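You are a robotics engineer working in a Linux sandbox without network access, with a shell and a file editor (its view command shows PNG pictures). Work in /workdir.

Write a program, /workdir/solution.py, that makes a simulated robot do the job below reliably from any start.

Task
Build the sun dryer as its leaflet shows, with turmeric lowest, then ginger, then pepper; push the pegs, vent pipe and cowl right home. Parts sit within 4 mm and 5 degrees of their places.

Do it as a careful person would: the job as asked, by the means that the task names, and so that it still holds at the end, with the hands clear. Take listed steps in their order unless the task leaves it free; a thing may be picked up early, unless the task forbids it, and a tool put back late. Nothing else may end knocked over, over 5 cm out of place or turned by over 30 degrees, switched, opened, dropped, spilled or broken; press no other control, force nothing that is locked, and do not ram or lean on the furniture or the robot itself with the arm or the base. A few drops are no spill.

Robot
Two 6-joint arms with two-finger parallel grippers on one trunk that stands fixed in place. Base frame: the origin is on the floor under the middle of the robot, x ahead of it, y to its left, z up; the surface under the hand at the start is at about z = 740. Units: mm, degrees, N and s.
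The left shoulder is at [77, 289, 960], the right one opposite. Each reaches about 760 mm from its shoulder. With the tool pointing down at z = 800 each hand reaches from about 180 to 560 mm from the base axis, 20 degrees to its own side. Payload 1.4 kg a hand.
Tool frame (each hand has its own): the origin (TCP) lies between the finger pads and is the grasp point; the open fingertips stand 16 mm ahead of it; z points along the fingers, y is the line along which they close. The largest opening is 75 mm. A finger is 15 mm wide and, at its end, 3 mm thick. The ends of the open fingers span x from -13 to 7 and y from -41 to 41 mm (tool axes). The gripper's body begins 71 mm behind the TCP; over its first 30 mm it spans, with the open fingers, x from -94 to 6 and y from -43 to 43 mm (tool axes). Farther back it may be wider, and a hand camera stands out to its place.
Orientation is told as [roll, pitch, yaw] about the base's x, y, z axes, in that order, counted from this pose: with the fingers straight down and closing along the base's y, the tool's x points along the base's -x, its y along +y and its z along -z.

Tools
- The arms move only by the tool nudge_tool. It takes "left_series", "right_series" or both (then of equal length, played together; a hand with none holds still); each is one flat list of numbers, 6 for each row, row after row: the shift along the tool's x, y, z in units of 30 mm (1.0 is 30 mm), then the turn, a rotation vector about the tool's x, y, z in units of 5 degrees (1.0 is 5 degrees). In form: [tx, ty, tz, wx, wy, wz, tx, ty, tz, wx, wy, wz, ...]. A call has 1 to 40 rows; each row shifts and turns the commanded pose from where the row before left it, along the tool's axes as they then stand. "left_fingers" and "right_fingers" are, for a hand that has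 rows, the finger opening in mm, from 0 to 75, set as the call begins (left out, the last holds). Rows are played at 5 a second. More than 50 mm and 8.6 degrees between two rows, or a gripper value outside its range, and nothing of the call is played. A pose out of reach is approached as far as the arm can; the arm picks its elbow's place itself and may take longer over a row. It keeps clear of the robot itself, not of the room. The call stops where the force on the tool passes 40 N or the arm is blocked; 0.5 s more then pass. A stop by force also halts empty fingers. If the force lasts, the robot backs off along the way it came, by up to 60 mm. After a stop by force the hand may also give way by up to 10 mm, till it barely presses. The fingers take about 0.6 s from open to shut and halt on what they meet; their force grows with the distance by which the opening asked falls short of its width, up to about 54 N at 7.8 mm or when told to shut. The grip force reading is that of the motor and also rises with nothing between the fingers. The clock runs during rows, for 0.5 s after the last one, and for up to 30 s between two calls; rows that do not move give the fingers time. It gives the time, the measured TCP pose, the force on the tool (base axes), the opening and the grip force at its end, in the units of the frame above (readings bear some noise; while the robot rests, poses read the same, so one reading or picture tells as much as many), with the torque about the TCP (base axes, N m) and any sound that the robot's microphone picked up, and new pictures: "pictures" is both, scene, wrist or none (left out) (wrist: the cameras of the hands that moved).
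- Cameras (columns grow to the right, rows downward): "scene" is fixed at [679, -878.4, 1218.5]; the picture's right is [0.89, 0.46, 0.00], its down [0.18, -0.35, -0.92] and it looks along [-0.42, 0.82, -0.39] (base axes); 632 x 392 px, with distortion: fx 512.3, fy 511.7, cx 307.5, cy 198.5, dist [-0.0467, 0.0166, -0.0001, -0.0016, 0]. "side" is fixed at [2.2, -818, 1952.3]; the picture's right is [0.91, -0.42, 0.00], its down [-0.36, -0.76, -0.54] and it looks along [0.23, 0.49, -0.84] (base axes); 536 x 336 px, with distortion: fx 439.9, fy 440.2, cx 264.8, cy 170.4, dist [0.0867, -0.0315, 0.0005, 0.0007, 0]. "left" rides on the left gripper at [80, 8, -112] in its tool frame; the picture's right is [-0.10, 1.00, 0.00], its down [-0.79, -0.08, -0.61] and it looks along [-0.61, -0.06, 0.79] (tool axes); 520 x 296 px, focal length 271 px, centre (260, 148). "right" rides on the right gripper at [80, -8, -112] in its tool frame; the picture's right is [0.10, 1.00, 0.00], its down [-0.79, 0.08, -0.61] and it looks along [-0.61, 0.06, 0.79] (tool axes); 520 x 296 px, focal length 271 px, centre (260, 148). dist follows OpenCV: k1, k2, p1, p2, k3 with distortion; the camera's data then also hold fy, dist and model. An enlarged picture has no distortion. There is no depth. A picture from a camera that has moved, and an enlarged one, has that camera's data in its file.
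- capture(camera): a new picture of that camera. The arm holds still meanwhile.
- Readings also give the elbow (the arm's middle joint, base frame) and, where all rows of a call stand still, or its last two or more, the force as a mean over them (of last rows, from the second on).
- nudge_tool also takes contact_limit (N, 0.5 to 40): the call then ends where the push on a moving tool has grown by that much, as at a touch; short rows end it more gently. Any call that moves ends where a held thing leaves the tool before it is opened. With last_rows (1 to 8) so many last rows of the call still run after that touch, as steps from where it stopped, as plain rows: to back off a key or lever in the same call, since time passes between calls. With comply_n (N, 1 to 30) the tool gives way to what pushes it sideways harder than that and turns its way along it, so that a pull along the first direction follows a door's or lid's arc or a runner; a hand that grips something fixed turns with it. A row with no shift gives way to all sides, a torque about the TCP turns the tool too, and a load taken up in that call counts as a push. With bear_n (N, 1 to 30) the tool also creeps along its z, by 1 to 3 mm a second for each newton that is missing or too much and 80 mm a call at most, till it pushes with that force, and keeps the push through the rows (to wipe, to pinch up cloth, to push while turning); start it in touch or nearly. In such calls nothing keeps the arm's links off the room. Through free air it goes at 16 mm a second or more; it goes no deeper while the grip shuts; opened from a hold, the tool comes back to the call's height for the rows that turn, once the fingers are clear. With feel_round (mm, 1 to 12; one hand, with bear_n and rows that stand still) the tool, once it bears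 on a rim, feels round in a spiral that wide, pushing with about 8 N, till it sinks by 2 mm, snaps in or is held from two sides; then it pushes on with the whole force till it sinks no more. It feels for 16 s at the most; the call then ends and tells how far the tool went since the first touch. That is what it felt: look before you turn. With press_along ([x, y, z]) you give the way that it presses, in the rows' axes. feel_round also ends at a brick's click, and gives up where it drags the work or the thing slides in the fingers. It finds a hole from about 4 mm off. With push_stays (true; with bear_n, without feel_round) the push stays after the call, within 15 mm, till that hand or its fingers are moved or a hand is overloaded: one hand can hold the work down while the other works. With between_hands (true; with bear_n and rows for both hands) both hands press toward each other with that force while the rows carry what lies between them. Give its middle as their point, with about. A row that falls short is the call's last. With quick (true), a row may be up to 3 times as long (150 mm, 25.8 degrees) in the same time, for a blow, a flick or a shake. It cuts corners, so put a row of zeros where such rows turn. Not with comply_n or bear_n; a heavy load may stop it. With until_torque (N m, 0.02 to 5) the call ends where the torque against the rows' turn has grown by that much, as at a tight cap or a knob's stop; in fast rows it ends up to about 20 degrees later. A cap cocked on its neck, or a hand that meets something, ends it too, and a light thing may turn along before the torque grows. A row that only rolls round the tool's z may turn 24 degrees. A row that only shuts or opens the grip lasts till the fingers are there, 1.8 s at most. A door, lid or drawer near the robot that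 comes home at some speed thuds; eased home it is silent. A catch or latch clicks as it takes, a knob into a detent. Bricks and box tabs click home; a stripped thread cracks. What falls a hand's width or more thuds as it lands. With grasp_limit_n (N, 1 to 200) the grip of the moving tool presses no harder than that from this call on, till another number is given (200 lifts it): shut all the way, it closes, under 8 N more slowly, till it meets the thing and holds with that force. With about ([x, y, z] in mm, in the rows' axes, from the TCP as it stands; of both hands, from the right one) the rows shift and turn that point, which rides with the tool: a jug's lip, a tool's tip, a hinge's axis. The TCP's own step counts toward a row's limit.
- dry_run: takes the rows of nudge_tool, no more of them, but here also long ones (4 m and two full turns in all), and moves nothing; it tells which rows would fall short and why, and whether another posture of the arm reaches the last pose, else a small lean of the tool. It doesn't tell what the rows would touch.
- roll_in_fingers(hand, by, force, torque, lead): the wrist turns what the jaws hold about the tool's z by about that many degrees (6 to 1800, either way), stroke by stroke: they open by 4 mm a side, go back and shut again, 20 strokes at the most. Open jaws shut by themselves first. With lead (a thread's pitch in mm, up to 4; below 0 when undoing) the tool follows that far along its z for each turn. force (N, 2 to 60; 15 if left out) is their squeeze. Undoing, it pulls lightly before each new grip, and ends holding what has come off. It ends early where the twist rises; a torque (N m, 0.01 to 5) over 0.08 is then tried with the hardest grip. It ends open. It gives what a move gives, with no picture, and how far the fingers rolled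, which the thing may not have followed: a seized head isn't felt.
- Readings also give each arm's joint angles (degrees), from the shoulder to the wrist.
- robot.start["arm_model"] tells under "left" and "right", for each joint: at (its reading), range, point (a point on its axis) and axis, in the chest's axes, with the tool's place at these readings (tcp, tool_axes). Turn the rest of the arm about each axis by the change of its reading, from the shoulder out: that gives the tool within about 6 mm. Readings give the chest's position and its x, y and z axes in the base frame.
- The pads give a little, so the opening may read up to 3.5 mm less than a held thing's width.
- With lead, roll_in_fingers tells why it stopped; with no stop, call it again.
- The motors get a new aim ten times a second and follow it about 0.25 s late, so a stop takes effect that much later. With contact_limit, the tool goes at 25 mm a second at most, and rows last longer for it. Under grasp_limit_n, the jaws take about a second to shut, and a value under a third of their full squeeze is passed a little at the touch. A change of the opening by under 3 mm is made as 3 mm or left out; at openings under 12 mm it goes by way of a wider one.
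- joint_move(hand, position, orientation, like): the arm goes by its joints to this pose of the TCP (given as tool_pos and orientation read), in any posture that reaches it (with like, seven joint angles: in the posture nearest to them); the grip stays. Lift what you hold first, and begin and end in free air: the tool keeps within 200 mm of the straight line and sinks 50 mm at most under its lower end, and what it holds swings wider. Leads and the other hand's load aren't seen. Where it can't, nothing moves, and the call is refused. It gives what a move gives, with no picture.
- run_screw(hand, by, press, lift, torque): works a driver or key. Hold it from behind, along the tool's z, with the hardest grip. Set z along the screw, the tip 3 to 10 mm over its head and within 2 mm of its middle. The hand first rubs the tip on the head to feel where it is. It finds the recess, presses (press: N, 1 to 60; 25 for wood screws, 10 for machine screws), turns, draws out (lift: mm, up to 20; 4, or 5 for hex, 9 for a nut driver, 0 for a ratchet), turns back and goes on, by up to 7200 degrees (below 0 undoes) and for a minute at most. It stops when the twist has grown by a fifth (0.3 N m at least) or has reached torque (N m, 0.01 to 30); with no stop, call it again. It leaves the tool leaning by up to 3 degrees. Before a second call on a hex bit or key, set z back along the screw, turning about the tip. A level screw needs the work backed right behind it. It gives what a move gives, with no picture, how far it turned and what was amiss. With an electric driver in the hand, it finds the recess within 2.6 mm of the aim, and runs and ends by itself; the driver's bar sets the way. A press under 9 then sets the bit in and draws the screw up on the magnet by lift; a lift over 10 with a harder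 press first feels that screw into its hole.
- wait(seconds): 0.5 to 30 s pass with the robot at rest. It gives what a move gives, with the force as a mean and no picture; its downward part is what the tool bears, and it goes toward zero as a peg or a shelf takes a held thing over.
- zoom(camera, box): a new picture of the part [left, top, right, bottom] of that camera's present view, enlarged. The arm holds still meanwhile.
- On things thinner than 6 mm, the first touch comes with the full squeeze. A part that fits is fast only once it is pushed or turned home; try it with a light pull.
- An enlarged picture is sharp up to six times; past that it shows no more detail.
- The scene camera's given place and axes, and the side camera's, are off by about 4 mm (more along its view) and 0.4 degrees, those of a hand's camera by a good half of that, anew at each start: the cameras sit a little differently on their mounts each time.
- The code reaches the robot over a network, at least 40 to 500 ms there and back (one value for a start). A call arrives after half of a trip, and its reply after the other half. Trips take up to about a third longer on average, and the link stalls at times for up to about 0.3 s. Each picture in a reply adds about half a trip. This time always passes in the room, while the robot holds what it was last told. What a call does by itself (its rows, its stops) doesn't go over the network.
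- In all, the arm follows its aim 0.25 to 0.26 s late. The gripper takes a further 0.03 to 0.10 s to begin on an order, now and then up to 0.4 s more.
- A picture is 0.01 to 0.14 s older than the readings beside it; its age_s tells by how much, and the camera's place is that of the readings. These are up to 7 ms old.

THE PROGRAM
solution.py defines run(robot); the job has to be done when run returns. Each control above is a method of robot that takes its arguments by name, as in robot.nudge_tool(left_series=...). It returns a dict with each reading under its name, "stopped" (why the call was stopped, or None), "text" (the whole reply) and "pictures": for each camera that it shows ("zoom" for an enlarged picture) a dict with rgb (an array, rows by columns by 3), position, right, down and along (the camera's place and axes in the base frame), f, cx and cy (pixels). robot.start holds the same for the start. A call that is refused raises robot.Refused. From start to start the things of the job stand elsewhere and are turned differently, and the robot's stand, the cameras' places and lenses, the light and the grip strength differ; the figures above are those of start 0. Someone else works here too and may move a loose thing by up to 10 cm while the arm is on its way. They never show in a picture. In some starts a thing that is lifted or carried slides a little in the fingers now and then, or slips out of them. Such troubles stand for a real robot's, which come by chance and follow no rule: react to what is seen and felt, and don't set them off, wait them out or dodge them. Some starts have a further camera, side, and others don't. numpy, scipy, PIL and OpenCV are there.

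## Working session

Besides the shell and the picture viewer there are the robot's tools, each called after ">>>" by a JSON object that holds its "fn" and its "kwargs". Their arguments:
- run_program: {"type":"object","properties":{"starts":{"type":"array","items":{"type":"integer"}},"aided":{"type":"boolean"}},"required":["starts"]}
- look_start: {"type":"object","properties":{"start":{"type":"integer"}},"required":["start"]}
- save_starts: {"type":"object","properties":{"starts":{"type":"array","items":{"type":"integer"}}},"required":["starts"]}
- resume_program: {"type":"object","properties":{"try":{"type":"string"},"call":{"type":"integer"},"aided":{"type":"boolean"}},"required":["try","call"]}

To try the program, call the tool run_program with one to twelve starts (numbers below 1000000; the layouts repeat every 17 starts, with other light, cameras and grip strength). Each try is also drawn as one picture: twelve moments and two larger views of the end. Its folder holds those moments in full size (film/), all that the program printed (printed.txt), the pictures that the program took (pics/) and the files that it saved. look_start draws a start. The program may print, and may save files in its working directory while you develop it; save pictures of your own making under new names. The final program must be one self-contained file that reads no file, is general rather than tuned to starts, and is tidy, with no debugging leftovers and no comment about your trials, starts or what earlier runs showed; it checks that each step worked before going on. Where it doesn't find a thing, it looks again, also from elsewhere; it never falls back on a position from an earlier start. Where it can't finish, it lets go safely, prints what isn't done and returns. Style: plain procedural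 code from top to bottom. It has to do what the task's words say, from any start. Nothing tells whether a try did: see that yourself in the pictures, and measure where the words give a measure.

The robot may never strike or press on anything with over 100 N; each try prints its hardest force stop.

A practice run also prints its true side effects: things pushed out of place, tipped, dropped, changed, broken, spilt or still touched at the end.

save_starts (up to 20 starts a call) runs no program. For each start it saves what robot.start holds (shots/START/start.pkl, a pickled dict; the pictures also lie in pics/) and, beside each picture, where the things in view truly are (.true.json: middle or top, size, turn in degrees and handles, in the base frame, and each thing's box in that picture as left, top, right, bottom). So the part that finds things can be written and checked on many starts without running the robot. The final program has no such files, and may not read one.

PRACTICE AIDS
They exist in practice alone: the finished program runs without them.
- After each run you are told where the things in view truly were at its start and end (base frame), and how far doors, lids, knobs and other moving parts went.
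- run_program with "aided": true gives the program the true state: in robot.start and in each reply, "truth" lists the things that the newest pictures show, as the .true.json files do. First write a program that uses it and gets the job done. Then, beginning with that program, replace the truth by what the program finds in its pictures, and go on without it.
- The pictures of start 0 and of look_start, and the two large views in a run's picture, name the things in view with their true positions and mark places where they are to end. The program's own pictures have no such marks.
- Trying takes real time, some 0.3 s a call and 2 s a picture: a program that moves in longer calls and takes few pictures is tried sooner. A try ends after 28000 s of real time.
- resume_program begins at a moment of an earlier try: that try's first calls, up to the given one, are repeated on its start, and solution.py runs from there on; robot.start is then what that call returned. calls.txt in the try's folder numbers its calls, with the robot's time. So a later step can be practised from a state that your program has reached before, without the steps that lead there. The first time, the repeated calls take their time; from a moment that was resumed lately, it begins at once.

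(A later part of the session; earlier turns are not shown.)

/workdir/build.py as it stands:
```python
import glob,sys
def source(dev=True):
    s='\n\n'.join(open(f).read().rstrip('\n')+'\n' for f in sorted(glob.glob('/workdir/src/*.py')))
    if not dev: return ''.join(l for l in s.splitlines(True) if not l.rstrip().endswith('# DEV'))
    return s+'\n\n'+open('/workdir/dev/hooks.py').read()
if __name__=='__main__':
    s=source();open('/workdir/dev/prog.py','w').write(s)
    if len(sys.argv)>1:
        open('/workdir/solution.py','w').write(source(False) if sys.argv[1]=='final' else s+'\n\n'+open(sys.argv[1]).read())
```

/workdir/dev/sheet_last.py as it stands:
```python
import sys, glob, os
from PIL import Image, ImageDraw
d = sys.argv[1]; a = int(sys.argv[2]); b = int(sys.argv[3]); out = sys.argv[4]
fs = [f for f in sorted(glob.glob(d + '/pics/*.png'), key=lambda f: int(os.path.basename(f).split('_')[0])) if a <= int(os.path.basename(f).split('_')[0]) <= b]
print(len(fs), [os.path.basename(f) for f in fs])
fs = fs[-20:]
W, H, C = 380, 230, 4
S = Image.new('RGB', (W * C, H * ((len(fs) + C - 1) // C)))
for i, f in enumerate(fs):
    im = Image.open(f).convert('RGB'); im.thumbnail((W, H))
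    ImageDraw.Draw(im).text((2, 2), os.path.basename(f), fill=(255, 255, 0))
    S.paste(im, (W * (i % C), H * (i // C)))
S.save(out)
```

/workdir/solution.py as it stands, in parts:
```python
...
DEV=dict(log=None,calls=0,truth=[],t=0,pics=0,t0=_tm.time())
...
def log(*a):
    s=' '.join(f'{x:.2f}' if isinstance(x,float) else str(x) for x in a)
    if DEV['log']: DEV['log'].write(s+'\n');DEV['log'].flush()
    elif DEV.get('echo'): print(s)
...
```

View /tmp/x.png

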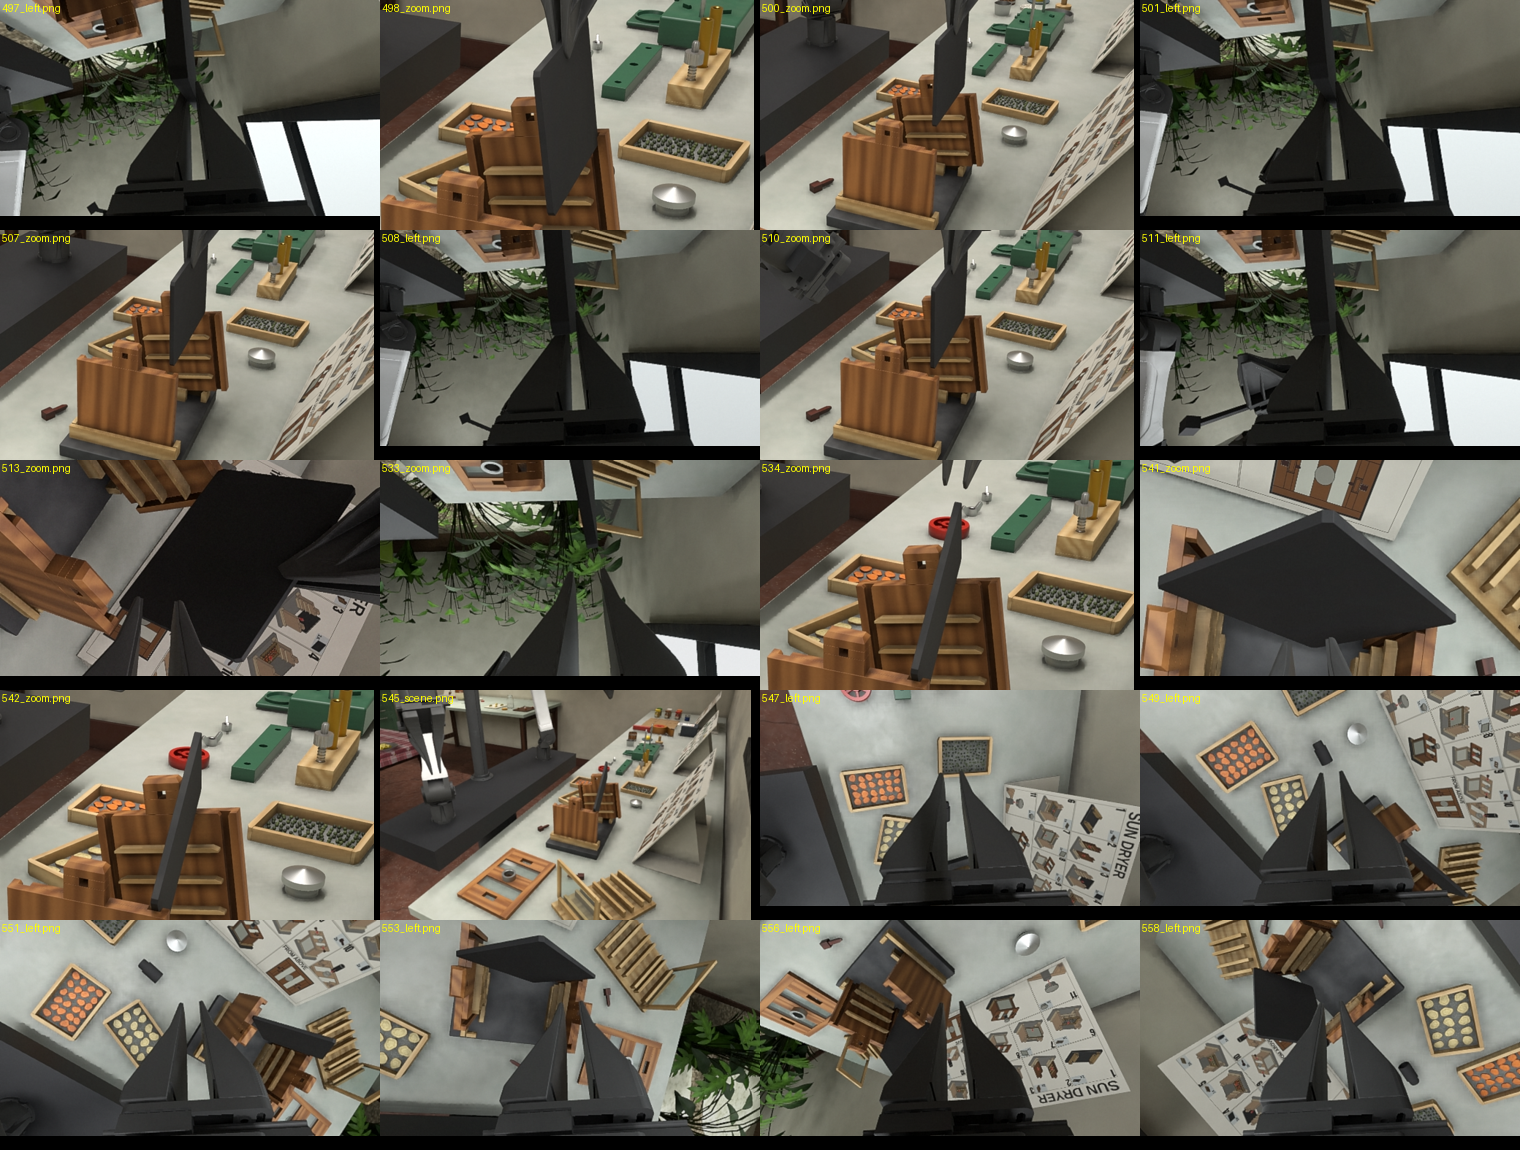

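```bash
cd /workdir; python3 build.py final; cp solution.py dev/final_v3.py; python3 -c "import ast;ast.parse(open('solution.py').read())"; grep -c "DEV\|log(" solution.py; wc -l solution.py
```

```text
5
2361 solution.py
```

>>> {"fn": "run_program", "kwargs": {"starts": [413,414,415,416,417,418]}}

```text
start 413: the program ran to its end; ended at 1137 s after 818 calls; force stops 0; side effects: none; picture: runs/066_start413/film.png
truly, at the start (base frame, mm): slate dryer base middle [448.0, -73.0, 760.0], turned 178.0 degrees; dryer side middle [448.0, -252.0, 832.0], turned -88.0 degrees; dryer side middle [449.0, -302.0, 832.0], turned 92.0 degrees; black back panel middle [452.0, -367.0, 814.0], turned 2.0 degrees; turmeric tray middle [239.0, 173.0, 749.0], turned 54.0 degrees; ginger tray middle [409.0, 201.0, 749.0], turned -90.0 degrees; pepper tray middle [289.0, 365.0, 749.0], turned 175.0 degrees; framed front pane middle [453.0, -417.0, 814.0], turned 2.0 degrees; glazed dryer roof middle [273.0, -296.0, 754.0], turned -89.0 degrees; roof peg middle [257.0, 4.0, 747.0], turned 84.0 degrees; roof peg middle [274.0, -94.0, 747.0], turned -90.0 degrees; black vent pipe middle [539.0, 102.0, 754.0], turned -69.0 degrees; vent cowl middle [524.0, 237.0, 754.0], turned -167.0 degrees; panel holder middle [450.0, -332.0, 756.0], turned -88.0 degrees; sun dryer leaflet middle [705.0, 95.0, 873.0], turned -94.0 degrees; press spindle middle [445.0, 595.0, 785.0], turned -90.0 degrees
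truly, at the end (base frame, mm): slate dryer base middle [448.0, -73.0, 760.0], turned 178.0 degrees; dryer side middle [523.0, -75.0, 840.0], turned 178.0 degrees; dryer side middle [373.0, -70.0, 840.0], turned -2.0 degrees; black back panel middle [447.0, -130.0, 822.0], turned -2.0 degrees; turmeric tray middle [449.0, -73.0, 799.0], turned 178.0 degrees; ginger tray middle [447.0, -71.0, 831.0], turned -2.0 degrees; pepper tray middle [449.0, -72.0, 863.0], turned 177.0 degrees; framed front pane middle [451.0, -15.0, 822.0], turned -2.0 degrees; glazed dryer roof middle [448.0, -72.0, 899.0], turned -2.0 degrees; roof peg middle [364.0, -69.0, 904.0], turned -2.0 degrees; roof peg middle [531.0, -75.0, 904.0], turned 179.0 degrees; black vent pipe middle [448.0, -72.0, 926.0], turned 73.0 degrees; vent cowl middle [448.0, -72.0, 958.0], turned 176.0 degrees; press spindle middle [445.0, 595.0, 785.0], turned -90.0 degrees; red handwheel middle [260.0, 575.0, 748.0], turned -90.0 degrees; brass column middle [445.0, 655.0, 792.0], turned -90.0 degrees
Working on the peg 1: the peg 1 was not where it had been seen
The dryer is built.

start 414: the program ran to its end; ended at 1229 s after 661 calls; force stops 0; side effects: none; picture: runs/066_start414/film.png
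truly, at the start (base frame, mm): slate dryer base middle [467.0, -128.0, 760.0], turned -34.0 degrees; dryer side middle [559.0, -345.0, 832.0], turned -84.0 degrees; dryer side middle [565.0, -395.0, 832.0], turned 96.0 degrees; black back panel middle [572.0, -460.0, 814.0], turned 6.0 degrees; turmeric tray middle [293.0, 117.0, 749.0], turned -77.0 degrees; ginger tray middle [475.0, 120.0, 749.0], turned -102.0 degrees; pepper tray middle [427.0, 342.0, 749.0], turned 91.0 degrees; framed front pane middle [577.0, -509.0, 814.0], turned 6.0 degrees; glazed dryer roof middle [310.0, -409.0, 754.0], turned -99.0 degrees; roof peg middle [233.0, -72.0, 747.0], turned 174.0 degrees; roof peg middle [275.0, -223.0, 747.0], turned -150.0 degrees; black vent pipe middle [584.0, 166.0, 754.0], turned 33.0 degrees; vent cowl middle [577.0, 301.0, 754.0], turned -60.0 degrees; panel holder middle [568.0, -425.0, 756.0], turned -84.0 degrees; red handwheel middle [310.0, 475.0, 748.0], turned -90.0 degrees
truly, at the end (base frame, mm): slate dryer base middle [467.0, -128.0, 760.0], turned -34.0 degrees; dryer side middle [529.0, -170.0, 840.0], turned 146.0 degrees; dryer side middle [405.0, -86.0, 840.0], turned -34.0 degrees; black back panel middle [434.0, -176.0, 822.0], turned -34.0 degrees; turmeric tray middle [400.0, 95.0, 763.0], turned -70.0 degrees; ginger tray middle [475.0, 120.0, 749.0], turned -102.0 degrees; pepper tray middle [427.0, 342.0, 749.0], turned 91.0 degrees; framed front pane middle [577.0, -509.0, 814.0], turned 6.0 degrees; glazed dryer roof middle [310.0, -409.0, 754.0], turned -99.0 degrees; roof peg middle [360.0, -239.0, 747.0], turned 126.0 degrees; roof peg middle [275.0, -223.0, 747.0], turned -150.0 degrees; black vent pipe middle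 [584.0, 166.0, 754.0], turned 33.0 degrees; vent cowl middle [577.0, 301.0, 754.0], turned -60.0 degrees; red handwheel middle [310.0, 475.0, 748.0], turned -90.0 degrees; wing nut middle [315.0, 565.0, 749.0], turned -120.0 degrees; press spindle middle [495.0, 495.0, 785.0], turned -90.0 degrees
Working on the turmeric: the turmeric slipped out of the fingers
Working on the turmeric: no grasp was found that serves both where it lies and where it goes
Working on the turmeric: no grasp was found that serves both where it lies and where it goes
Working on the turmeric: no grasp was found that serves both where it lies and where it goes
Working on the turmeric: no grasp was found that serves both where it lies and where it goes
Working on the turmeric: no grasp was found that serves both where it lies and where it goes
Working on the turmeric: no grasp was found that serves both where it lies and where it goes
Working on the turmeric: no grasp was found that serves both where it lies and where it goes
Working on the turmeric: no grasp was found that serves both where it lies and where it goes
Working on the turmeric: no grasp was found that serves both where it lies and where it goes
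Stopped: the turmeric did not come to sit in its place
Not done: turmeric, ginger, pepper, pane, roof, peg 1, peg 2, pipe, cowl

start 415: the program ran to its end; ended at 1043 s after 791 calls; force stops 0; side effects: none; picture: runs/066_start415/film.png
truly, at the start (base frame, mm): slate dryer base middle [474.0, -126.0, 760.0], turned 167.0 degrees; dryer side middle [511.0, -311.0, 832.0], turned -72.0 degrees; dryer side middle [526.0, -359.0, 832.0], turned 108.0 degrees; black back panel middle [545.0, -421.0, 814.0], turned 18.0 degrees; turmeric tray middle [284.0, 105.0, 749.0], turned -85.0 degrees; ginger tray middle [419.0, 106.0, 749.0], turned -81.0 degrees; pepper tray middle [397.0, 346.0, 749.0], turned 38.0 degrees; framed front pane middle [560.0, -469.0, 814.0], turned 18.0 degrees; glazed dryer roof middle [293.0, -420.0, 754.0], turned -94.0 degrees; roof peg middle [294.0, -54.0, 747.0], turned -147.0 degrees; roof peg middle [234.0, -209.0, 747.0], turned -96.0 degrees; black vent pipe middle [567.0, 45.0, 754.0], turned 13.0 degrees; vent cowl middle [538.0, 123.0, 754.0], turned -55.0 degrees; panel holder middle [535.0, -387.0, 756.0], turned -72.0 degrees
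truly, at the end (base frame, mm): slate dryer base middle [474.0, -126.0, 760.0], turned 167.0 degrees; dryer side middle [548.0, -142.0, 840.0], turned 167.0 degrees; dryer side middle [401.0, -109.0, 840.0], turned -13.0 degrees; black back panel middle [462.0, -182.0, 822.0], turned -12.0 degrees; turmeric tray middle [474.0, -126.0, 799.0], turned -13.0 degrees; ginger tray middle [475.0, -124.0, 831.0], turned -12.0 degrees; pepper tray middle [473.0, -124.0, 863.0], turned -13.0 degrees; framed front pane middle [488.0, -69.0, 822.0], turned -13.0 degrees; glazed dryer roof middle [474.0, -125.0, 899.0], turned -12.0 degrees; roof peg middle [393.0, -107.0, 904.0], turned -13.0 degrees; roof peg middle [556.0, -144.0, 904.0], turned 167.0 degrees; black vent pipe middle [474.0, -125.0, 926.0], turned -89.0 degrees; vent cowl middle [474.0, -125.0, 958.0], turned -83.0 degrees; red handwheel middle [310.0, 475.0, 748.0], turned -90.0 degrees; press spindle middle [495.0, 495.0, 785.0], turned -90.0 degrees; wing nut middle [315.0, 565.0, 749.0], turned -120.0 degrees
The dryer is built.

start 416: the program ran to its end; ended at 1185 s after 822 calls; force stops 0; side effects: none; picture: runs/066_start416/film.png
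truly, at the start (base frame, mm): slate dryer base middle [471.0, -190.0, 760.0], turned 26.0 degrees; dryer side middle [598.0, -387.0, 832.0], turned -96.0 degrees; dryer side middle [592.0, -437.0, 832.0], turned 84.0 degrees; black back panel middle [585.0, -502.0, 814.0], turned -6.0 degrees; turmeric tray middle [278.0, 58.0, 749.0], turned 135.0 degrees; ginger tray middle [435.0, 55.0, 749.0], turned -90.0 degrees; pepper tray middle [311.0, 216.0, 749.0], turned 4.0 degrees; framed front pane middle [579.0, -551.0, 814.0], turned -6.0 degrees; glazed dryer roof middle [357.0, -501.0, 754.0], turned -87.0 degrees; roof peg middle [251.0, -56.0, 747.0], turned -6.0 degrees; roof peg middle [280.0, -313.0, 747.0], turned -1.0 degrees; black vent pipe middle [544.0, -5.0, 754.0], turned -129.0 degrees; vent cowl middle [565.0, 136.0, 754.0], turned 134.0 degrees; panel holder middle [589.0, -467.0, 756.0], turned -96.0 degrees; red handwheel middle [310.0, 425.0, 748.0], turned -90.0 degrees
truly, at the end (base frame, mm): slate dryer base middle [472.0, -190.0, 760.0], turned 26.0 degrees; dryer side middle [539.0, -158.0, 840.0], turned -154.0 degrees; dryer side middle [404.0, -224.0, 840.0], turned 26.0 degrees; black back panel middle [446.0, -138.0, 822.0], turned 26.0 degrees; turmeric tray middle [471.0, -190.0, 799.0], turned 26.0 degrees; ginger tray middle [472.0, -191.0, 831.0], turned -153.0 degrees; pepper tray middle [472.0, -192.0, 863.0], turned 26.0 degrees; framed front pane middle [498.0, -242.0, 822.0], turned 26.0 degrees; glazed dryer roof middle [472.0, -192.0, 899.0], turned 26.0 degrees; roof peg middle [547.0, -154.0, 904.0], turned -153.0 degrees; roof peg middle [397.0, -228.0, 904.0], turned 27.0 degrees; black vent pipe middle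 [472.0, -192.0, 926.0], turned 118.0 degrees; vent cowl middle [472.0, -192.0, 958.0], turned 131.0 degrees; wing nut middle [315.0, 515.0, 749.0], turned -120.0 degrees; red handwheel middle [310.0, 425.0, 748.0], turned -90.0 degrees; press spindle middle [495.0, 445.0, 785.0], turned -90.0 degrees
Working on the side 1: the peg 1 was not where it had been seen
The dryer is built.

start 417: the program ran to its end; ended at 1339 s after 814 calls; force stops 0; side effects: none; picture: runs/066_start417/film.png
truly, at the start (base frame, mm): slate dryer base middle [396.0, -150.0, 760.0], turned -87.0 degrees; dryer side middle [479.0, -348.0, 832.0], turned -92.0 degrees; dryer side middle [478.0, -398.0, 832.0], turned 88.0 degrees; black back panel middle [476.0, -463.0, 814.0], turned -2.0 degrees; turmeric tray middle [236.0, 67.0, 749.0], turned -98.0 degrees; ginger tray middle [375.0, 67.0, 749.0], turned -81.0 degrees; pepper tray middle [475.0, 318.0, 749.0], turned -84.0 degrees; framed front pane middle [474.0, -513.0, 814.0], turned -2.0 degrees; glazed dryer roof middle [293.0, -449.0, 754.0], turned 87.0 degrees; roof peg middle [267.0, -105.0, 747.0], turned -77.0 degrees; roof peg middle [262.0, -203.0, 747.0], turned 15.0 degrees; black vent pipe middle [515.0, 35.0, 754.0], turned 88.0 degrees; vent cowl middle [410.0, 193.0, 754.0], turned -112.0 degrees; panel holder middle [477.0, -428.0, 756.0], turned -92.0 degrees; sun dryer leaflet middle [705.0, -76.0, 873.0], turned -86.0 degrees; red handwheel middle [260.0, 475.0, 748.0], turned -90.0 degrees
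truly, at the end (base frame, mm): slate dryer base middle [396.0, -150.0, 760.0], turned -87.0 degrees; dryer side middle [400.0, -225.0, 840.0], turned 93.0 degrees; dryer side middle [392.0, -75.0, 840.0], turned -87.0 degrees; black back panel middle [453.0, -148.0, 822.0], turned 93.0 degrees; turmeric tray middle [395.0, -149.0, 799.0], turned 93.0 degrees; ginger tray middle [394.0, -151.0, 831.0], turned -87.0 degrees; pepper tray middle [396.0, -149.0, 863.0], turned 93.0 degrees; framed front pane middle [338.0, -154.0, 822.0], turned 93.0 degrees; glazed dryer roof middle [395.0, -151.0, 899.0], turned -87.0 degrees; roof peg middle [401.0, -234.0, 904.0], turned 93.0 degrees; roof peg middle [392.0, -67.0, 904.0], turned -86.0 degrees; black vent pipe middle [395.0, -151.0, 926.0], turned 139.0 degrees; vent cowl middle [395.0, -151.0, 958.0], turned -124.0 degrees; press spindle middle [445.0, 495.0, 785.0], turned -90.0 degrees; brass column middle [445.0, 555.0, 792.0], turned -90.0 degrees; red handwheel middle [260.0, 475.0, 748.0], turned -90.0 degrees
Working on the turmeric: the turmeric was not where it had been seen
The dryer is built.

start 418: the program ran to its end; ended at 1018 s after 775 calls; force stops 0; side effects: none; picture: runs/066_start418/film.png
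truly, at the start (base frame, mm): slate dryer base middle [467.0, -3.0, 760.0], turned 24.0 degrees; dryer side middle [571.0, -191.0, 832.0], turned -80.0 degrees; dryer side middle [579.0, -240.0, 832.0], turned 100.0 degrees; black back panel middle [591.0, -304.0, 814.0], turned 10.0 degrees; turmeric tray middle [289.0, 273.0, 749.0], turned 171.0 degrees; ginger tray middle [453.0, 269.0, 749.0], turned -91.0 degrees; pepper tray middle [521.0, 457.0, 749.0], turned 135.0 degrees; framed front pane middle [599.0, -353.0, 814.0], turned 10.0 degrees; glazed dryer roof middle [300.0, -329.0, 754.0], turned 94.0 degrees; roof peg middle [332.0, 165.0, 747.0], turned 99.0 degrees; roof peg middle [260.0, 59.0, 747.0], turned -168.0 degrees; black vent pipe middle [576.0, 185.0, 754.0], turned -75.0 degrees; vent cowl middle [568.0, 308.0, 754.0], turned 57.0 degrees; panel holder middle [585.0, -270.0, 756.0], turned -80.0 degrees
truly, at the end (base frame, mm): slate dryer base middle [467.0, -3.0, 760.0], turned 24.0 degrees; dryer side middle [536.0, 28.0, 840.0], turned -157.0 degrees; dryer side middle [398.0, -33.0, 840.0], turned 24.0 degrees; black back panel middle [491.0, -56.0, 822.0], turned 24.0 degrees; turmeric tray middle [468.0, -3.0, 799.0], turned -156.0 degrees; ginger tray middle [466.0, -3.0, 831.0], turned 24.0 degrees; pepper tray middle [466.0, -2.0, 863.0], turned -156.0 degrees; framed front pane middle [444.0, 51.0, 822.0], turned 24.0 degrees; glazed dryer roof middle [468.0, -3.0, 899.0], turned -156.0 degrees; roof peg middle [391.0, -36.0, 904.0], turned 25.0 degrees; roof peg middle [544.0, 31.0, 904.0], turned -157.0 degrees; black vent pipe middle [468.0, -3.0, 926.0], turned 129.0 degrees; vent cowl middle [468.0, -3.0, 958.0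], turned 36.0 degrees; red handwheel middle [310.0, 625.0, 748.0], turned -90.0 degrees; press spindle middle [495.0, 645.0, 785.0], turned -90.0 degrees; press beam middle [400.0, 695.0, 750.0], turned -90.0 degrees
The dryer is built.
```

```bash
cd /workdir; ls runs/066_start414/ runs/066_start414/film | tr '\n' ' '; ls runs/066_start414/pics | grep png | sort -n | sed -n 68,125p | tr '\n' ' '; python3 dev/sheet_last.py runs/066_start414 335 420 /tmp/x.png >/dev/null
```

```text
runs/066_start414/: calls.txt film film.png pics printed.txt solution.py  runs/066_start414/film: 00_0s.png 01_60s.png 02_124s.png 03_162s.png 04_238s.png 05_343s.png 06_511s.png 07_667s.png 08_787s.png 09_907s.png 10_1067s.png 11_1229s.png 186_zoom.png 187_right.png 192_zoom.png 193_zoom.png 201_scene.png 202_right.png 203_zoom.png 204_zoom.png 206_zoom.png 207_zoom.png 213_right.png 214_zoom.png 221_zoom.png 222_right.png 224_scene.png 225_right.png 226_zoom.png 227_right.png 234_zoom.png 235_right.png 239_right.png 240_zoom.png 251_scene.png 252_left.png 253_zoom.png 254_zoom.png 256_left.png 257_zoom.png 262_left.png 263_zoom.png 270_zoom.png 271_left.png 276_zoom.png 277_left.png 287_zoom.png 288_left.png 292_left.png 293_zoom.png 299_scene.png 300_right.png 301_zoom.png 302_zoom.png 305_right.png 306_zoom.png 313_right.png 314_zoom.png 318_zoom.png 319_right.png 323_zoom.png 324_right.png 335_zoom.png 336_right.png 341_zoom.png 342_zoom.png 348_scene.png 349_left.png 350_zoom.png 351_zoom.png 
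```

View /tmp/x.png

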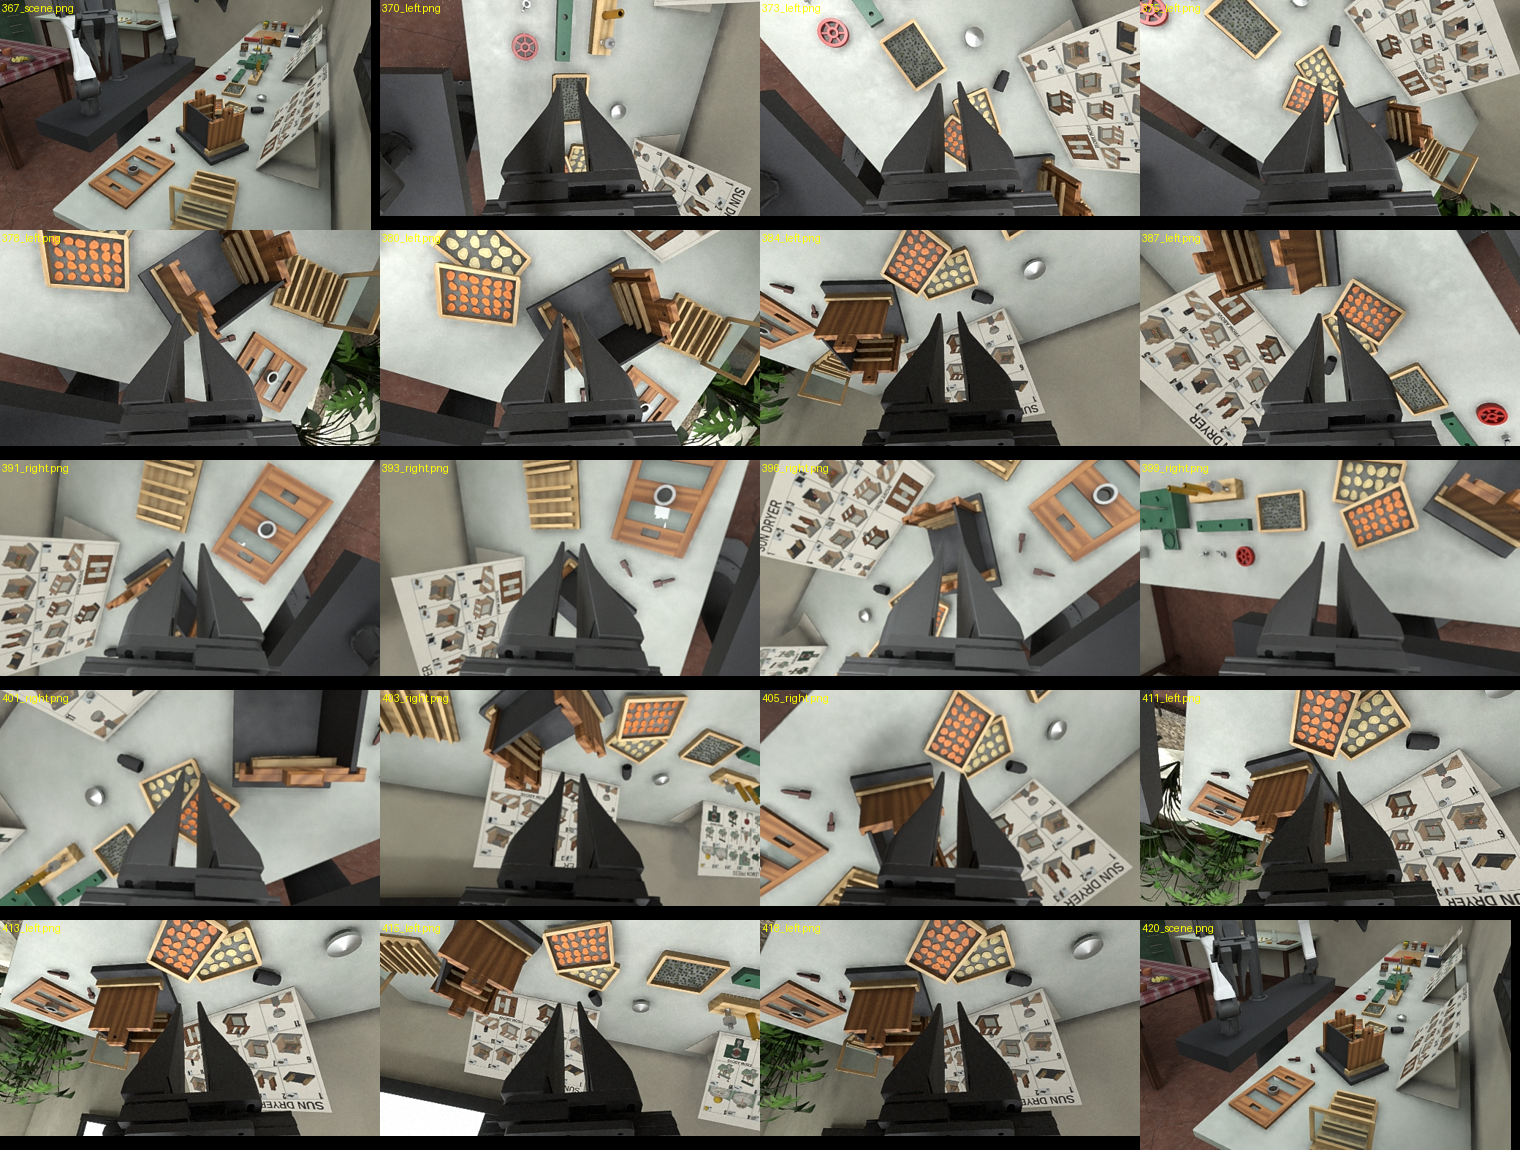

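```bash
cd /workdir; cat dev/hooks.py | head -150; cat build.py; cat dev/tools.py | head -60
```

```text
# ---- dev hooks
import traceback as _tb,os as _os,pickle as _pk,time as _tm,json as _js,glob as _gl
np.set_printoptions(precision=2,suppress=True,linewidth=170)
DEV=dict(log=None,calls=0,truth=[],t=0,pics=0,t0=_tm.time())
_NAME={'slate dryer base':'base','dryer side':'side','black back panel':'back','turmeric tray':'turmeric','ginger tray':'ginger','pepper tray':'pepper','framed front pane':'pane','glazed dryer roof':'roof','roof peg':'peg','black vent pipe':'pipe','vent cowl':'cowl','panel holder':'holder','sun dryer leaflet':'leaflet'}
def log(*a):
    s=' '.join(f'{x:.2f}' if isinstance(x,float) else str(x) for x in a)
    if DEV['log']: DEV['log'].write(s+'\n');DEV['log'].flush()
    elif DEV.get('echo'): print(s)
def tw(T): return np.round(to_twist(T)*[1,1,1,57.3,57.3,57.3],2)
def note_fit(picture,name,fit):
    d=apart(relative(name,picture['eye'])[0],fit['pose'])
    log(f"      fit {picture['camera']} f{picture['f']:.0f} {name} m{fit['match']:.2f} n{fit['worth']:.0f} w{fit['width']:.1f} d{d[0]:.1f}mm {d[1]:.1f}deg")
class Proxy:
    def __init__(s,r): s.r=r;s.start=r.start;s.Refused=r.Refused;DEV['truth']=r.start.get('truth',[])
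    def __getattr__(s,k):
        f=getattr(s.r,k)
        def g(**a):
            r=f(**a);DEV['calls']+=1;DEV['t']=r.get('time_s',DEV['t']);DEV['reply']=r
            if r.get('truth'): DEV['truth']=r['truth'];keep_truth()
            h=[h for h in HANDS if h+'_series' in a]
            o=f"  [{DEV['calls']}] {DEV['t']:.0f}s {k}"
            if h:
                h=h[0];rows=np.reshape(a[h+'_series'],(-1,6))
                o+=f" {h} n{len(rows)} {np.linalg.norm(rows[:,:3],axis=1).sum()*30:.1f}mm pos{r[h+'_tool_pos']} F{r.get(h+'_mean force',r[h+'_ft_force'])} gap{r[h+'_finger_gap']} g{r[h+'_finger_force']}"
            o+=' '+' '.join(f'{x}={y}' for x,y in a.items() if not x.endswith('_series'))
            if r.get('stopped'): o+=' STOPPED '+str(r['stopped'])
            extra=[l for l in r['text'].splitlines() if not l.startswith(('time_s','left_','right_','chest','left joints','right joints'))]
            if extra and k not in('zoom','capture'): o+=' || '+' '.join(extra)[:400]
            log(o);return r
        return g
def dev_start(robot):
    DEV['log']=open('log.txt','w');DEV['s']=int(_os.getcwd().split('start')[-1].split('_')[0]);return Proxy(robot)
def checkpoint(tag):
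    d={k:v for k,v in W.items() if k not in('robot','layers','pictures')}
    _pk.dump((d,DEV['calls']),open(f"ck_{DEV['calls']:04d}_{tag.replace(' ','')}.pkl",'wb'));log('== checkpoint',tag,'call',DEV['calls'],f"cpu {_tm.process_time():.0f} wall {_tm.time()-DEV['t0']:.0f}")
def restore(path):
    d,DEV['calls']=_pk.load(open(path,'rb'));W.update(d)
def _tpose(t):
    n=_NAME[t['name']];c=t['centre'];T=shift(c[0],c[1],t['foot_top_z'][0])@turn('z',t['yaw'])
    if n=='side': return T@shift(-5)
    if n=='leaflet': return T@turn('z',90)@shift(-96.5)@REST_POSES[n][0]
    return T@REST_POSES[KIND.get(n,n)][0]
def dev_layout(s):
    th={}
    for f in sorted(_gl.glob(f'/workdir/shots/{s%17}/pics/*.true.json')):
        for t in _js.load(open(f))['things']:
            if t['name'] in _NAME: th[(t['name'],tuple(t['centre']))]=t
    out={}
    for t in sorted(th.values(),key=lambda t:-t['centre'][1]):
        n=_NAME[t['name']]
        if n in('side','peg'): n+=' 2' if n+' 1' in out else ' 1'
        out[n]=_tpose(t)
    if 'holder' not in out: out['holder']=out['side 1']@inv(IN_HOLDER['side 1'])
    return out
def log_truth(name):
    """true middle of a thing against the estimate, in the dryer's axes"""
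    c=apply(pose(name),model_of(name)['middle'])[0]
    L=[t for t in DEV['truth'] if _NAME.get(t['name'])==name.split()[0]]
    if not L: return
    t=min(L,key=lambda t:np.linalg.norm(t['centre']-c));B=pose('base')
    log('    truth',name,'in base',(t['centre']-DEV.get('tbase',B[:3,3]))@B[:3,:3],'est',apply(inv(B),c)[0],'yaw',t['yaw'],'est',round(heading(pose(name)),1),'tilt',t.get('tilt'),t['foot_top_z'],t['size'])
def note_picture(picture,names):
    if not DEV['log'] or not picture or picture.get('noted'): return
    picture['noted']=1;_os.makedirs('snap',exist_ok=True)
    d={k:v for k,v in W.items() if k not in('robot','layers','pictures')}
    picture.setdefault('call',DEV['calls']);k=picture['call']
    while _os.path.exists(f'snap/{k}.pkl'): k=str(k)+'b'
    _pk.dump((d,picture,list(names)),open(f'snap/{k}.pkl','wb'));log('    snap',k)
def note_survey(pictures):
    if DEV['log'] and not _os.path.exists('survey.pkl'):
        _pk.dump(({k:v for k,v in W.items() if k not in('robot','layers')},[{k:v for k,v in p.items() if k!='shades'} for p in pictures],DEV['truth']),open('survey_done.pkl','wb'))
def keep_truth():
    for t in DEV['truth']:
        if _NAME.get(t['name'])=='base': DEV['tbase']=np.array(t['centre'])-(0,0,20)
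    if 'tbase' not in DEV or not W.get('homes'): return
    R=pose('base')[:3,:3]
    for t in DEV['truth']:
        n=_NAME.get(t['name']);c=(t['centre']-DEV['tbase'])@R
        names=[m for m in STEPS if m.split()[0]==n]
        if names:
            m=min(names,key=lambda m:np.linalg.norm(apply(pose(m),model_of(m)['middle'])[0]-t['centre']))
            DEV.setdefault('off',{})[m]=(c-apply(W['homes'][m],model_of(m)['middle'])[0],t['tilt'])
def dev_end():
    if DEV['truth']:
        control('capture',camera='scene');o=DEV.get('off',{})
        log('VERDICT',' '.join(f"{m}:{np.linalg.norm(o[m][0]):.1f}" for m in STEPS if m in o));log('OFFS',{m:np.round(v[0],1).tolist() for m,v in o.items()})
    checkpoint('end');print('setbacks',W['setbacks'],'cpu',round(_tm.process_time()))
def note_seek(name,pictures):
    if DEV['log'] and name in W['nodes'] and DEV.setdefault('seeks',{}).setdefault(name,0)<2:
        DEV['seeks'][name]+=1
        _pk.dump(({k:v for k,v in W.items() if k not in('robot','layers')},[{k:v for k,v in p.items() if k!='shades'} for p in pictures],DEV['truth'],name),open(f"seek_{DEV['calls']:04d}_{name.replace(' ','')}.pkl",'wb'))
        log('  SEEK',name,[(t['centre'],t['yaw'],t['tilt'],t['foot_top_z']) for t in DEV['truth'] if _NAME.get(t['name'])==name.split()[0]])
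def heading(T):
    return np.degrees(np.arctan2(T[..., 1, 0], T[..., 0, 0]))
import glob,sys
def source(dev=True):
    s='\n\n'.join(open(f).read().rstrip('\n')+'\n' for f in sorted(glob.glob('/workdir/src/*.py')))
    if not dev: return ''.join(l for l in s.splitlines(True) if not l.rstrip().endswith('# DEV'))
    return s+'\n\n'+open('/workdir/dev/hooks.py').read()
if __name__=='__main__':
    s=source();open('/workdir/dev/prog.py','w').write(s)
    if len(sys.argv)>1:
        open('/workdir/solution.py','w').write(source(False) if sys.argv[1]=='final' else s+'\n\n'+open(sys.argv[1]).read())
import os
os.environ['OPENBLAS_NUM_THREADS']='1'
import sys,pickle,json,glob,time
sys.path.insert(0,'/workdir/dev')
import prog
from prog import *
from PIL import Image
np.set_printoptions(precision=2,suppress=True,linewidth=170)
NAME={'slate dryer base':'base','dryer side':'side','black back panel':'back','turmeric tray':'turmeric','ginger tray':'ginger','pepper tray':'pepper','framed front pane':'pane','glazed dryer roof':'roof','roof peg':'peg','black vent pipe':'pipe','vent cowl':'cowl','panel holder':'holder','sun dryer leaflet':'leaflet'}
def tpose(t):
    n=NAME[t['name']];c=t['centre'];T=shift(c[0],c[1],t['foot_top_z'][0])@turn('z',t['yaw'])
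    if n=='side': return T@shift(-5)
    if n=='leaflet': return T@turn('z',90)@shift(-96.5)@REST_POSES[n][0]
    return T@REST_POSES[KIND.get(n,n)][0]
def layout(s):
    th={}
    for f in sorted(glob.glob(f'/workdir/shots/{s%17}/pics/*.true.json')):
        for t in json.load(open(f))['things']:
            if t['name'] in NAME: th[(t['name'],tuple(t['centre']))]=t
    out={}
    for t in sorted(th.values(),key=lambda t:-t['centre'][1]):
        n=NAME[t['name']]
        if n in('side','peg'): n+=' 2' if n+' 1' in out else ' 1'
        out[n]=tpose(t)
    if 'holder' not in out: out['holder']=out['side 1']@inv(IN_HOLDER['side 1'])
    return out
def start_of(s): return pickle.load(open(f'/workdir/shots/{s}/start.pkl','rb'))
def set_truth(s,mm=.4,deg=.3):
    for n,T in layout(s).items():
        put(n,None,T,level_spread(n,T,mm,deg));W['things'].append(n)
def overlay(pic,names=None,scale=2,gamma=1):
    img=cv2.resize(pic['rgb'],None,fx=scale,fy=scale,interpolation=cv2.INTER_CUBIC)
    if gamma!=1: img=(255*(img/255.)**gamma).astype(np.uint8)
    for n in names or W['things']:
        S=edge_samples(pic,model_of(n),relative(n,pic['eye'])[0],stage(pic['camera'],[n]))
        for u,nn in zip(S['uv'],S['normal']):
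            t=np.array([nn[1],-nn[0]])*.7
            a,b=[tuple(int(round(v)) for v in (((u+w*t)+.5)*scale-.5)*16) for w in(-1,1)]
            cv2.line(img,a,b,(0,255,0),1,cv2.LINE_AA,4)
    return img
def sheet(ims,cols,path='/tmp/m.png',labels=None):
    H=max(i.shape[0] for i in ims);Wd=max(i.shape[1] for i in ims);rows=-(-len(ims)//cols)
    m=np.zeros((rows*H,cols*Wd,3),np.uint8)
    for k,i in enumerate(ims):
        m[k//cols*H:k//cols*H+i.shape[0],k%cols*Wd:k%cols*Wd+i.shape[1]]=i
        if labels: cv2.putText(m,str(labels[k]),(k%cols*Wd+4,k//cols*H+14),0,.5,(255,255,0))
    Image.fromarray(m).save(path)
def load_survey(s):
    f=sorted(glob.glob(f'/workdir/runs/*_start{s}/survey.pkl'))[-1]
    d,pics,truth=pickle.load(open(f,'rb'));W.clear();W.update(d);return pics,truth
```

```bash
cd /workdir; cat > dev/x414.py <<'E'
MOST_SETBACKS=2
_adv=advance
def advance(name):
    if name=='ginger': raise KeyboardInterrupt
    _adv(name)
E
python3 build.py dev/x414.py; sed -i 's/raise KeyboardInterrupt/W["done"].update(STEPS);return/' solution.py; tail -6 solution.py
```

```text
MOST_SETBACKS=2
_adv=advance
def advance(name):
    if name=='ginger': W["done"].update(STEPS);return
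    _adv(name)
```

>>> {"fn": "run_program", "kwargs": {"starts": [414], "aided": true}}

```text
start 414: the program ran to its end; ended at 647 s after 464 calls; force stops 0; side effects: none; picture: runs/067_start414/film.png
truly, at the start (base frame, mm): slate dryer base middle [467.0, -128.0, 760.0], turned -34.0 degrees; dryer side middle [559.0, -345.0, 832.0], turned -84.0 degrees; dryer side middle [565.0, -395.0, 832.0], turned 96.0 degrees; black back panel middle [572.0, -460.0, 814.0], turned 6.0 degrees; turmeric tray middle [293.0, 117.0, 749.0], turned -77.0 degrees; ginger tray middle [475.0, 120.0, 749.0], turned -102.0 degrees; pepper tray middle [427.0, 342.0, 749.0], turned 91.0 degrees; framed front pane middle [577.0, -509.0, 814.0], turned 6.0 degrees; glazed dryer roof middle [310.0, -409.0, 754.0], turned -99.0 degrees; roof peg middle [233.0, -72.0, 747.0], turned 174.0 degrees; roof peg middle [275.0, -223.0, 747.0], turned -150.0 degrees; black vent pipe middle [584.0, 166.0, 754.0], turned 33.0 degrees; vent cowl middle [577.0, 301.0, 754.0], turned -60.0 degrees; panel holder middle [568.0, -425.0, 756.0], turned -84.0 degrees; red handwheel middle [310.0, 475.0, 748.0], turned -90.0 degrees
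truly, at the end (base frame, mm): slate dryer base middle [467.0, -128.0, 760.0], turned -34.0 degrees; dryer side middle [529.0, -170.0, 840.0], turned 146.0 degrees; dryer side middle [405.0, -86.0, 840.0], turned -34.0 degrees; black back panel middle [434.0, -175.0, 822.0], turned -34.0 degrees; turmeric tray middle [466.0, -128.0, 799.0], turned -34.0 degrees; ginger tray middle [475.0, 120.0, 749.0], turned -102.0 degrees; pepper tray middle [427.0, 342.0, 749.0], turned 91.0 degrees; framed front pane middle [577.0, -509.0, 814.0], turned 6.0 degrees; glazed dryer roof middle [310.0, -409.0, 754.0], turned -99.0 degrees; roof peg middle [268.0, -56.0, 747.0], turned -76.0 degrees; roof peg middle [275.0, -223.0, 747.0], turned -150.0 degrees; black vent pipe middle [584.0, 166.0, 754.0], turned 33.0 degrees; vent cowl middle [577.0, 301.0, 754.0], turned -60.0 degrees; red handwheel middle [310.0, 475.0, 748.0], turned -90.0 degrees; press spindle middle [495.0, 495.0, 785.0], turned -90.0 degrees; wing nut middle [315.0, 565.0, 749.0], turned -120.0 degrees
Working on the back: the back slid in the fingers
The dryer is built.
setbacks 1 cpu 39
```

```bash
cd /workdir; ls runs/067_start414/ck_*; sed -n 352,368p runs/066_start414/calls.txt | tr '\n' ';'; grep -l "restore(" dev/*.py | tr '\n' ' '; grep -n "def take_readings" -A14 src/30_filter.py; grep -n "RNG =" src/*; cat $(grep -l "def run" dev/[rx]*.py | head -1)
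```

```text
runs/067_start414/ck_0040_peg2.pkl
runs/067_start414/ck_0065_hoverpeg2.pkl
runs/067_start414/ck_0074_side1.pkl
runs/067_start414/ck_0109_hoverside1.pkl
runs/067_start414/ck_0121_side1.pkl
runs/067_start414/ck_0150_hoverside1.pkl
runs/067_start414/ck_0167_side2.pkl
runs/067_start414/ck_0204_hoverside2.pkl
runs/067_start414/ck_0219_side2.pkl
runs/067_start414/ck_0257_hoverside2.pkl
runs/067_start414/ck_0274_back.pkl
runs/067_start414/ck_0305_hoverback.pkl
runs/067_start414/ck_0360_back.pkl
runs/067_start414/ck_0389_hoverback.pkl
runs/067_start414/ck_0412_turmeric.pkl
runs/067_start414/ck_0438_hoverturmeric.pkl
runs/067_start414/ck_0464_end.pkl
352 490.6 s nudge_tool;353 491.5 s nudge_tool;354 491.6 s capture;355 497.2 s nudge_tool;356 498.4 s nudge_tool;357 505.5 s nudge_tool;358 505.6 s capture;359 508.2 s nudge_tool;360 508.2 s capture;361 511.4 s nudge_tool;362 511.5 s capture;363 515.7 s nudge_tool;364 516.6 s nudge_tool;365 516.7 s capture;366 520.0 s nudge_tool;367 520.0 s capture;368 526.5 s nudge_tool;dev/hooks.py dev/prog.py dev/run3.py dev/t_a.py dev/t_disp.py dev/t_edge.py dev/t_flat.py dev/t_flat2.py dev/t_load.py dev/t_peg.py dev/t_plan.py dev/t_roll.py dev/t_side.py dev/t_tray.py dev/t_x.py dev/x2.py 73:def take_readings(reply):
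74-    for hand in HANDS:
75-        if hand + '_tool_pos' not in reply:
76-            continue
77-        roll, pitch, yaw = reply[hand + '_orientation']
78-        read = shift(*reply[hand + '_tool_pos']) @ turn('z', yaw) @ turn('y', pitch) @ turn('x', roll) @ DOWN
79-        coarse = np.delete(reply[hand + '_joint angles'], 2)
80-        q = solve_joints(hand, read, nominal_mount(hand))
81-        if not np.abs(q - coarse).max() < 1:
82-            q = coarse
83-        old = W['state'].get(hand, dict(q=q, play=0.0))
84-        set_state(hand, dict(read=read, q=q, play=turret_play(old, q), gap=reply[hand + '_finger_gap'],
85-                             force=np.array(reply[hand + '_ft_force'])))
86-
87-
src/10_frames.py:24:RNG = np.random.default_rng(0)
def dev_known(robot):
    W['robot']=robot=dev_start(robot);start_filter(robot.start);W['seated']={};W['aim']={h:W['state'][h]['read'] for h in HANDS};W['trail']={h:np.zeros(6) for h in HANDS}
    for n,T in dev_layout(DEV['s']).items():
        put(n,None,T,level_spread(n,T,1.5,1.0));W['things'].append(n)
    big=[n for n in W['things'] if KIND[n] not in('peg','leaflet')]
    study(make_picture('scene',robot.start['pictures']['scene']),big)
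    for h in HANDS: park(h)
    for h in HANDS:
        for q in ([15,10,85,70,90,0],[30,20,75,65,110,70],[20,15,80,70,70,-70],[35,5,105,55,90,20]):
            travel(h,[None,np.array(q,float)]);study(snapshot(h),big)
        park(h)
def run(robot):
    dev_known(robot)
    front=turn('z',{0:180,5:0,14:0,2:0,13:0,16:0,11:0,15:180}[DEV['s']%17])
    for name in ['side 1','side 2','back','pane','roof','peg 1','peg 2','pipe','cowl']:
      for attempt in range(2):
        checkpoint(name)
        source=bench_site(pose(name));targets=[seat_site(name,s) for s in free_seats(name,front)]
        plans=sorted([p for h in HANDS for p in transfers(h,name,source,targets,obstacles(h,[name],False))],key=lambda p:p['cost'])
        if not plans: log('no plan',name);break
        p=plans[0];log('plan',name,p['hand'],p['cost'],tw(p['grasp']));h=p['hand']
        park(OTHER[h])
        try:
            take(h,name,p['grasp'],source)
        except Setback as e:
            log('SETBACK',e);print(name,e);W['held'][h]=None;set_fingers(h,opening_for(name));glide(h,shift(z=80)@pose(h));snapshot(h)
            L=[t for t in DEV['truth'] if _NAME.get(t['name'])==name.split()[0]]
            if L:
                T=min([_tpose(t) for t in L],key=lambda T:apart(T,source['pose'])[0]);put(name,None,T,level_spread(name,T,1,1))
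            continue
        try: put_in(h,name,p['target'])
        except Setback as e:
            log('SETBACK',e);print(name,e);return
        break
    checkpoint('end')
```

```bash
cd /workdir; sed -n 332,356p runs/066_start414/calls.txt | tr '\n' ';'; ls runs/066_start414/pics | grep png | sort -n | awk -F_ '$1>340 && $1<380' | tr '\n' ' '; cat dev/x2.py | head -30
```

```text
332 446.9 s nudge_tool;333 449.1 s nudge_tool;334 455.3 s nudge_tool;335 455.4 s capture;336 456.8 s nudge_tool;337 463.0 s nudge_tool;338 463.0 s capture;339 466.2 s nudge_tool;340 467.2 s nudge_tool;341 467.2 s capture;342 470.4 s nudge_tool;343 470.5 s capture;344 474.3 s nudge_tool;345 475.2 s nudge_tool;346 475.3 s capture;347 478.5 s nudge_tool;348 478.5 s capture;349 484.7 s nudge_tool;350 485.7 s nudge_tool;351 485.8 s capture;352 490.6 s nudge_tool;353 491.5 s nudge_tool;354 491.6 s capture;355 497.2 s nudge_tool;356 498.4 s nudge_tool;341_zoom.png 342_zoom.png 348_scene.png 349_left.png 350_zoom.png 351_zoom.png 356_zoom.png 357_zoom.png 362_zoom.png 363_zoom.png 367_scene.png 370_left.png 373_left.png 375_left.png 378_left.png exec(open('/workdir/dev/xlib.py').read())
def ramp2(jobs,forces,each=None):
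    S={}
    for hand,(point,d) in jobs.items():
        p,a=joint_axes(hand,link_frames(hand,true_joints(hand),pose('mount '+hand)))
        S[hand]=(W['state'][hand]['q'].copy(),np.degrees((a*np.cross((point-p)/1000,d)).sum(1)/STIFFNESS),pose(hand))
    last=0
    for f in forces:
        n=2+int(abs(f-last)/3);args={}
        for hand,(q0,lead,T0) in S.items():
            P=link_frames(hand,q0+np.r_[np.linspace(last,f,n+1),f,f,f,f][:,None]*lead,nominal_mount(hand))[5]
            args[hand+'_series']=(to_twist(inv(P[:-1])@P[1:])/ROW_UNITS).ravel().tolist()
        last=f
        r=control('nudge_tool',**args)
        print('f',f,*[(h[0],round(float(np.dot(r[h+'_ft_force'],-jobs[h][1])),1),r[h+'_ft_force'],np.round((pose(h)-S[h][2])[:3,3],1).tolist()) for h in S],'snaps',W['snaps'],r.get('heard'),r['stopped'],tr('peg'))
        if each: each(f)
        if r['stopped']: break


def poke2(name,hand,at):
    S=site_pose(name,seat_site(name,W['seated'][name]))
    n=6000;tilt,yaw,roll=RNG.uniform((30,-25,0),(95,25,360),(n,3)).T
    P=shift(-19.2,0,1)@turn('z',yaw)@turn('y',-tilt)@turn('z',roll)@DOWN@shift(-1,0,-16)
    tips=apply(P,box(-5,7,-3,3,16,16));lead=tips[np.arange(n),tips[...,0].argmax(1)]
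    P=shift(*at)@shift(-19.2-lead[:,0],-lead[:,1]*.7,-lead[:,2]*.7)@P
    boxes=obstacles(hand,[name],False)
    q=[joints_for(hand,S@shift(x)@P) for x in(-25,-2,6)]
    room=np.min([joint_room(hand,x) for x in q],0);gap=np.min([clearance(hand,x,gripper_balls(0),boxes) for x in q[:2]],0)
    c=np.where((room>5)&(gap>1),np.degrees(np.arccos(P[:,0,2]))/10+30/np.maximum(room,1),1e9);k=c.argmin()
    print('poke',hand,np.round([c[k],room[k],gap[k],tilt[k],yaw[k],roll[k]]));return P[k],S
```

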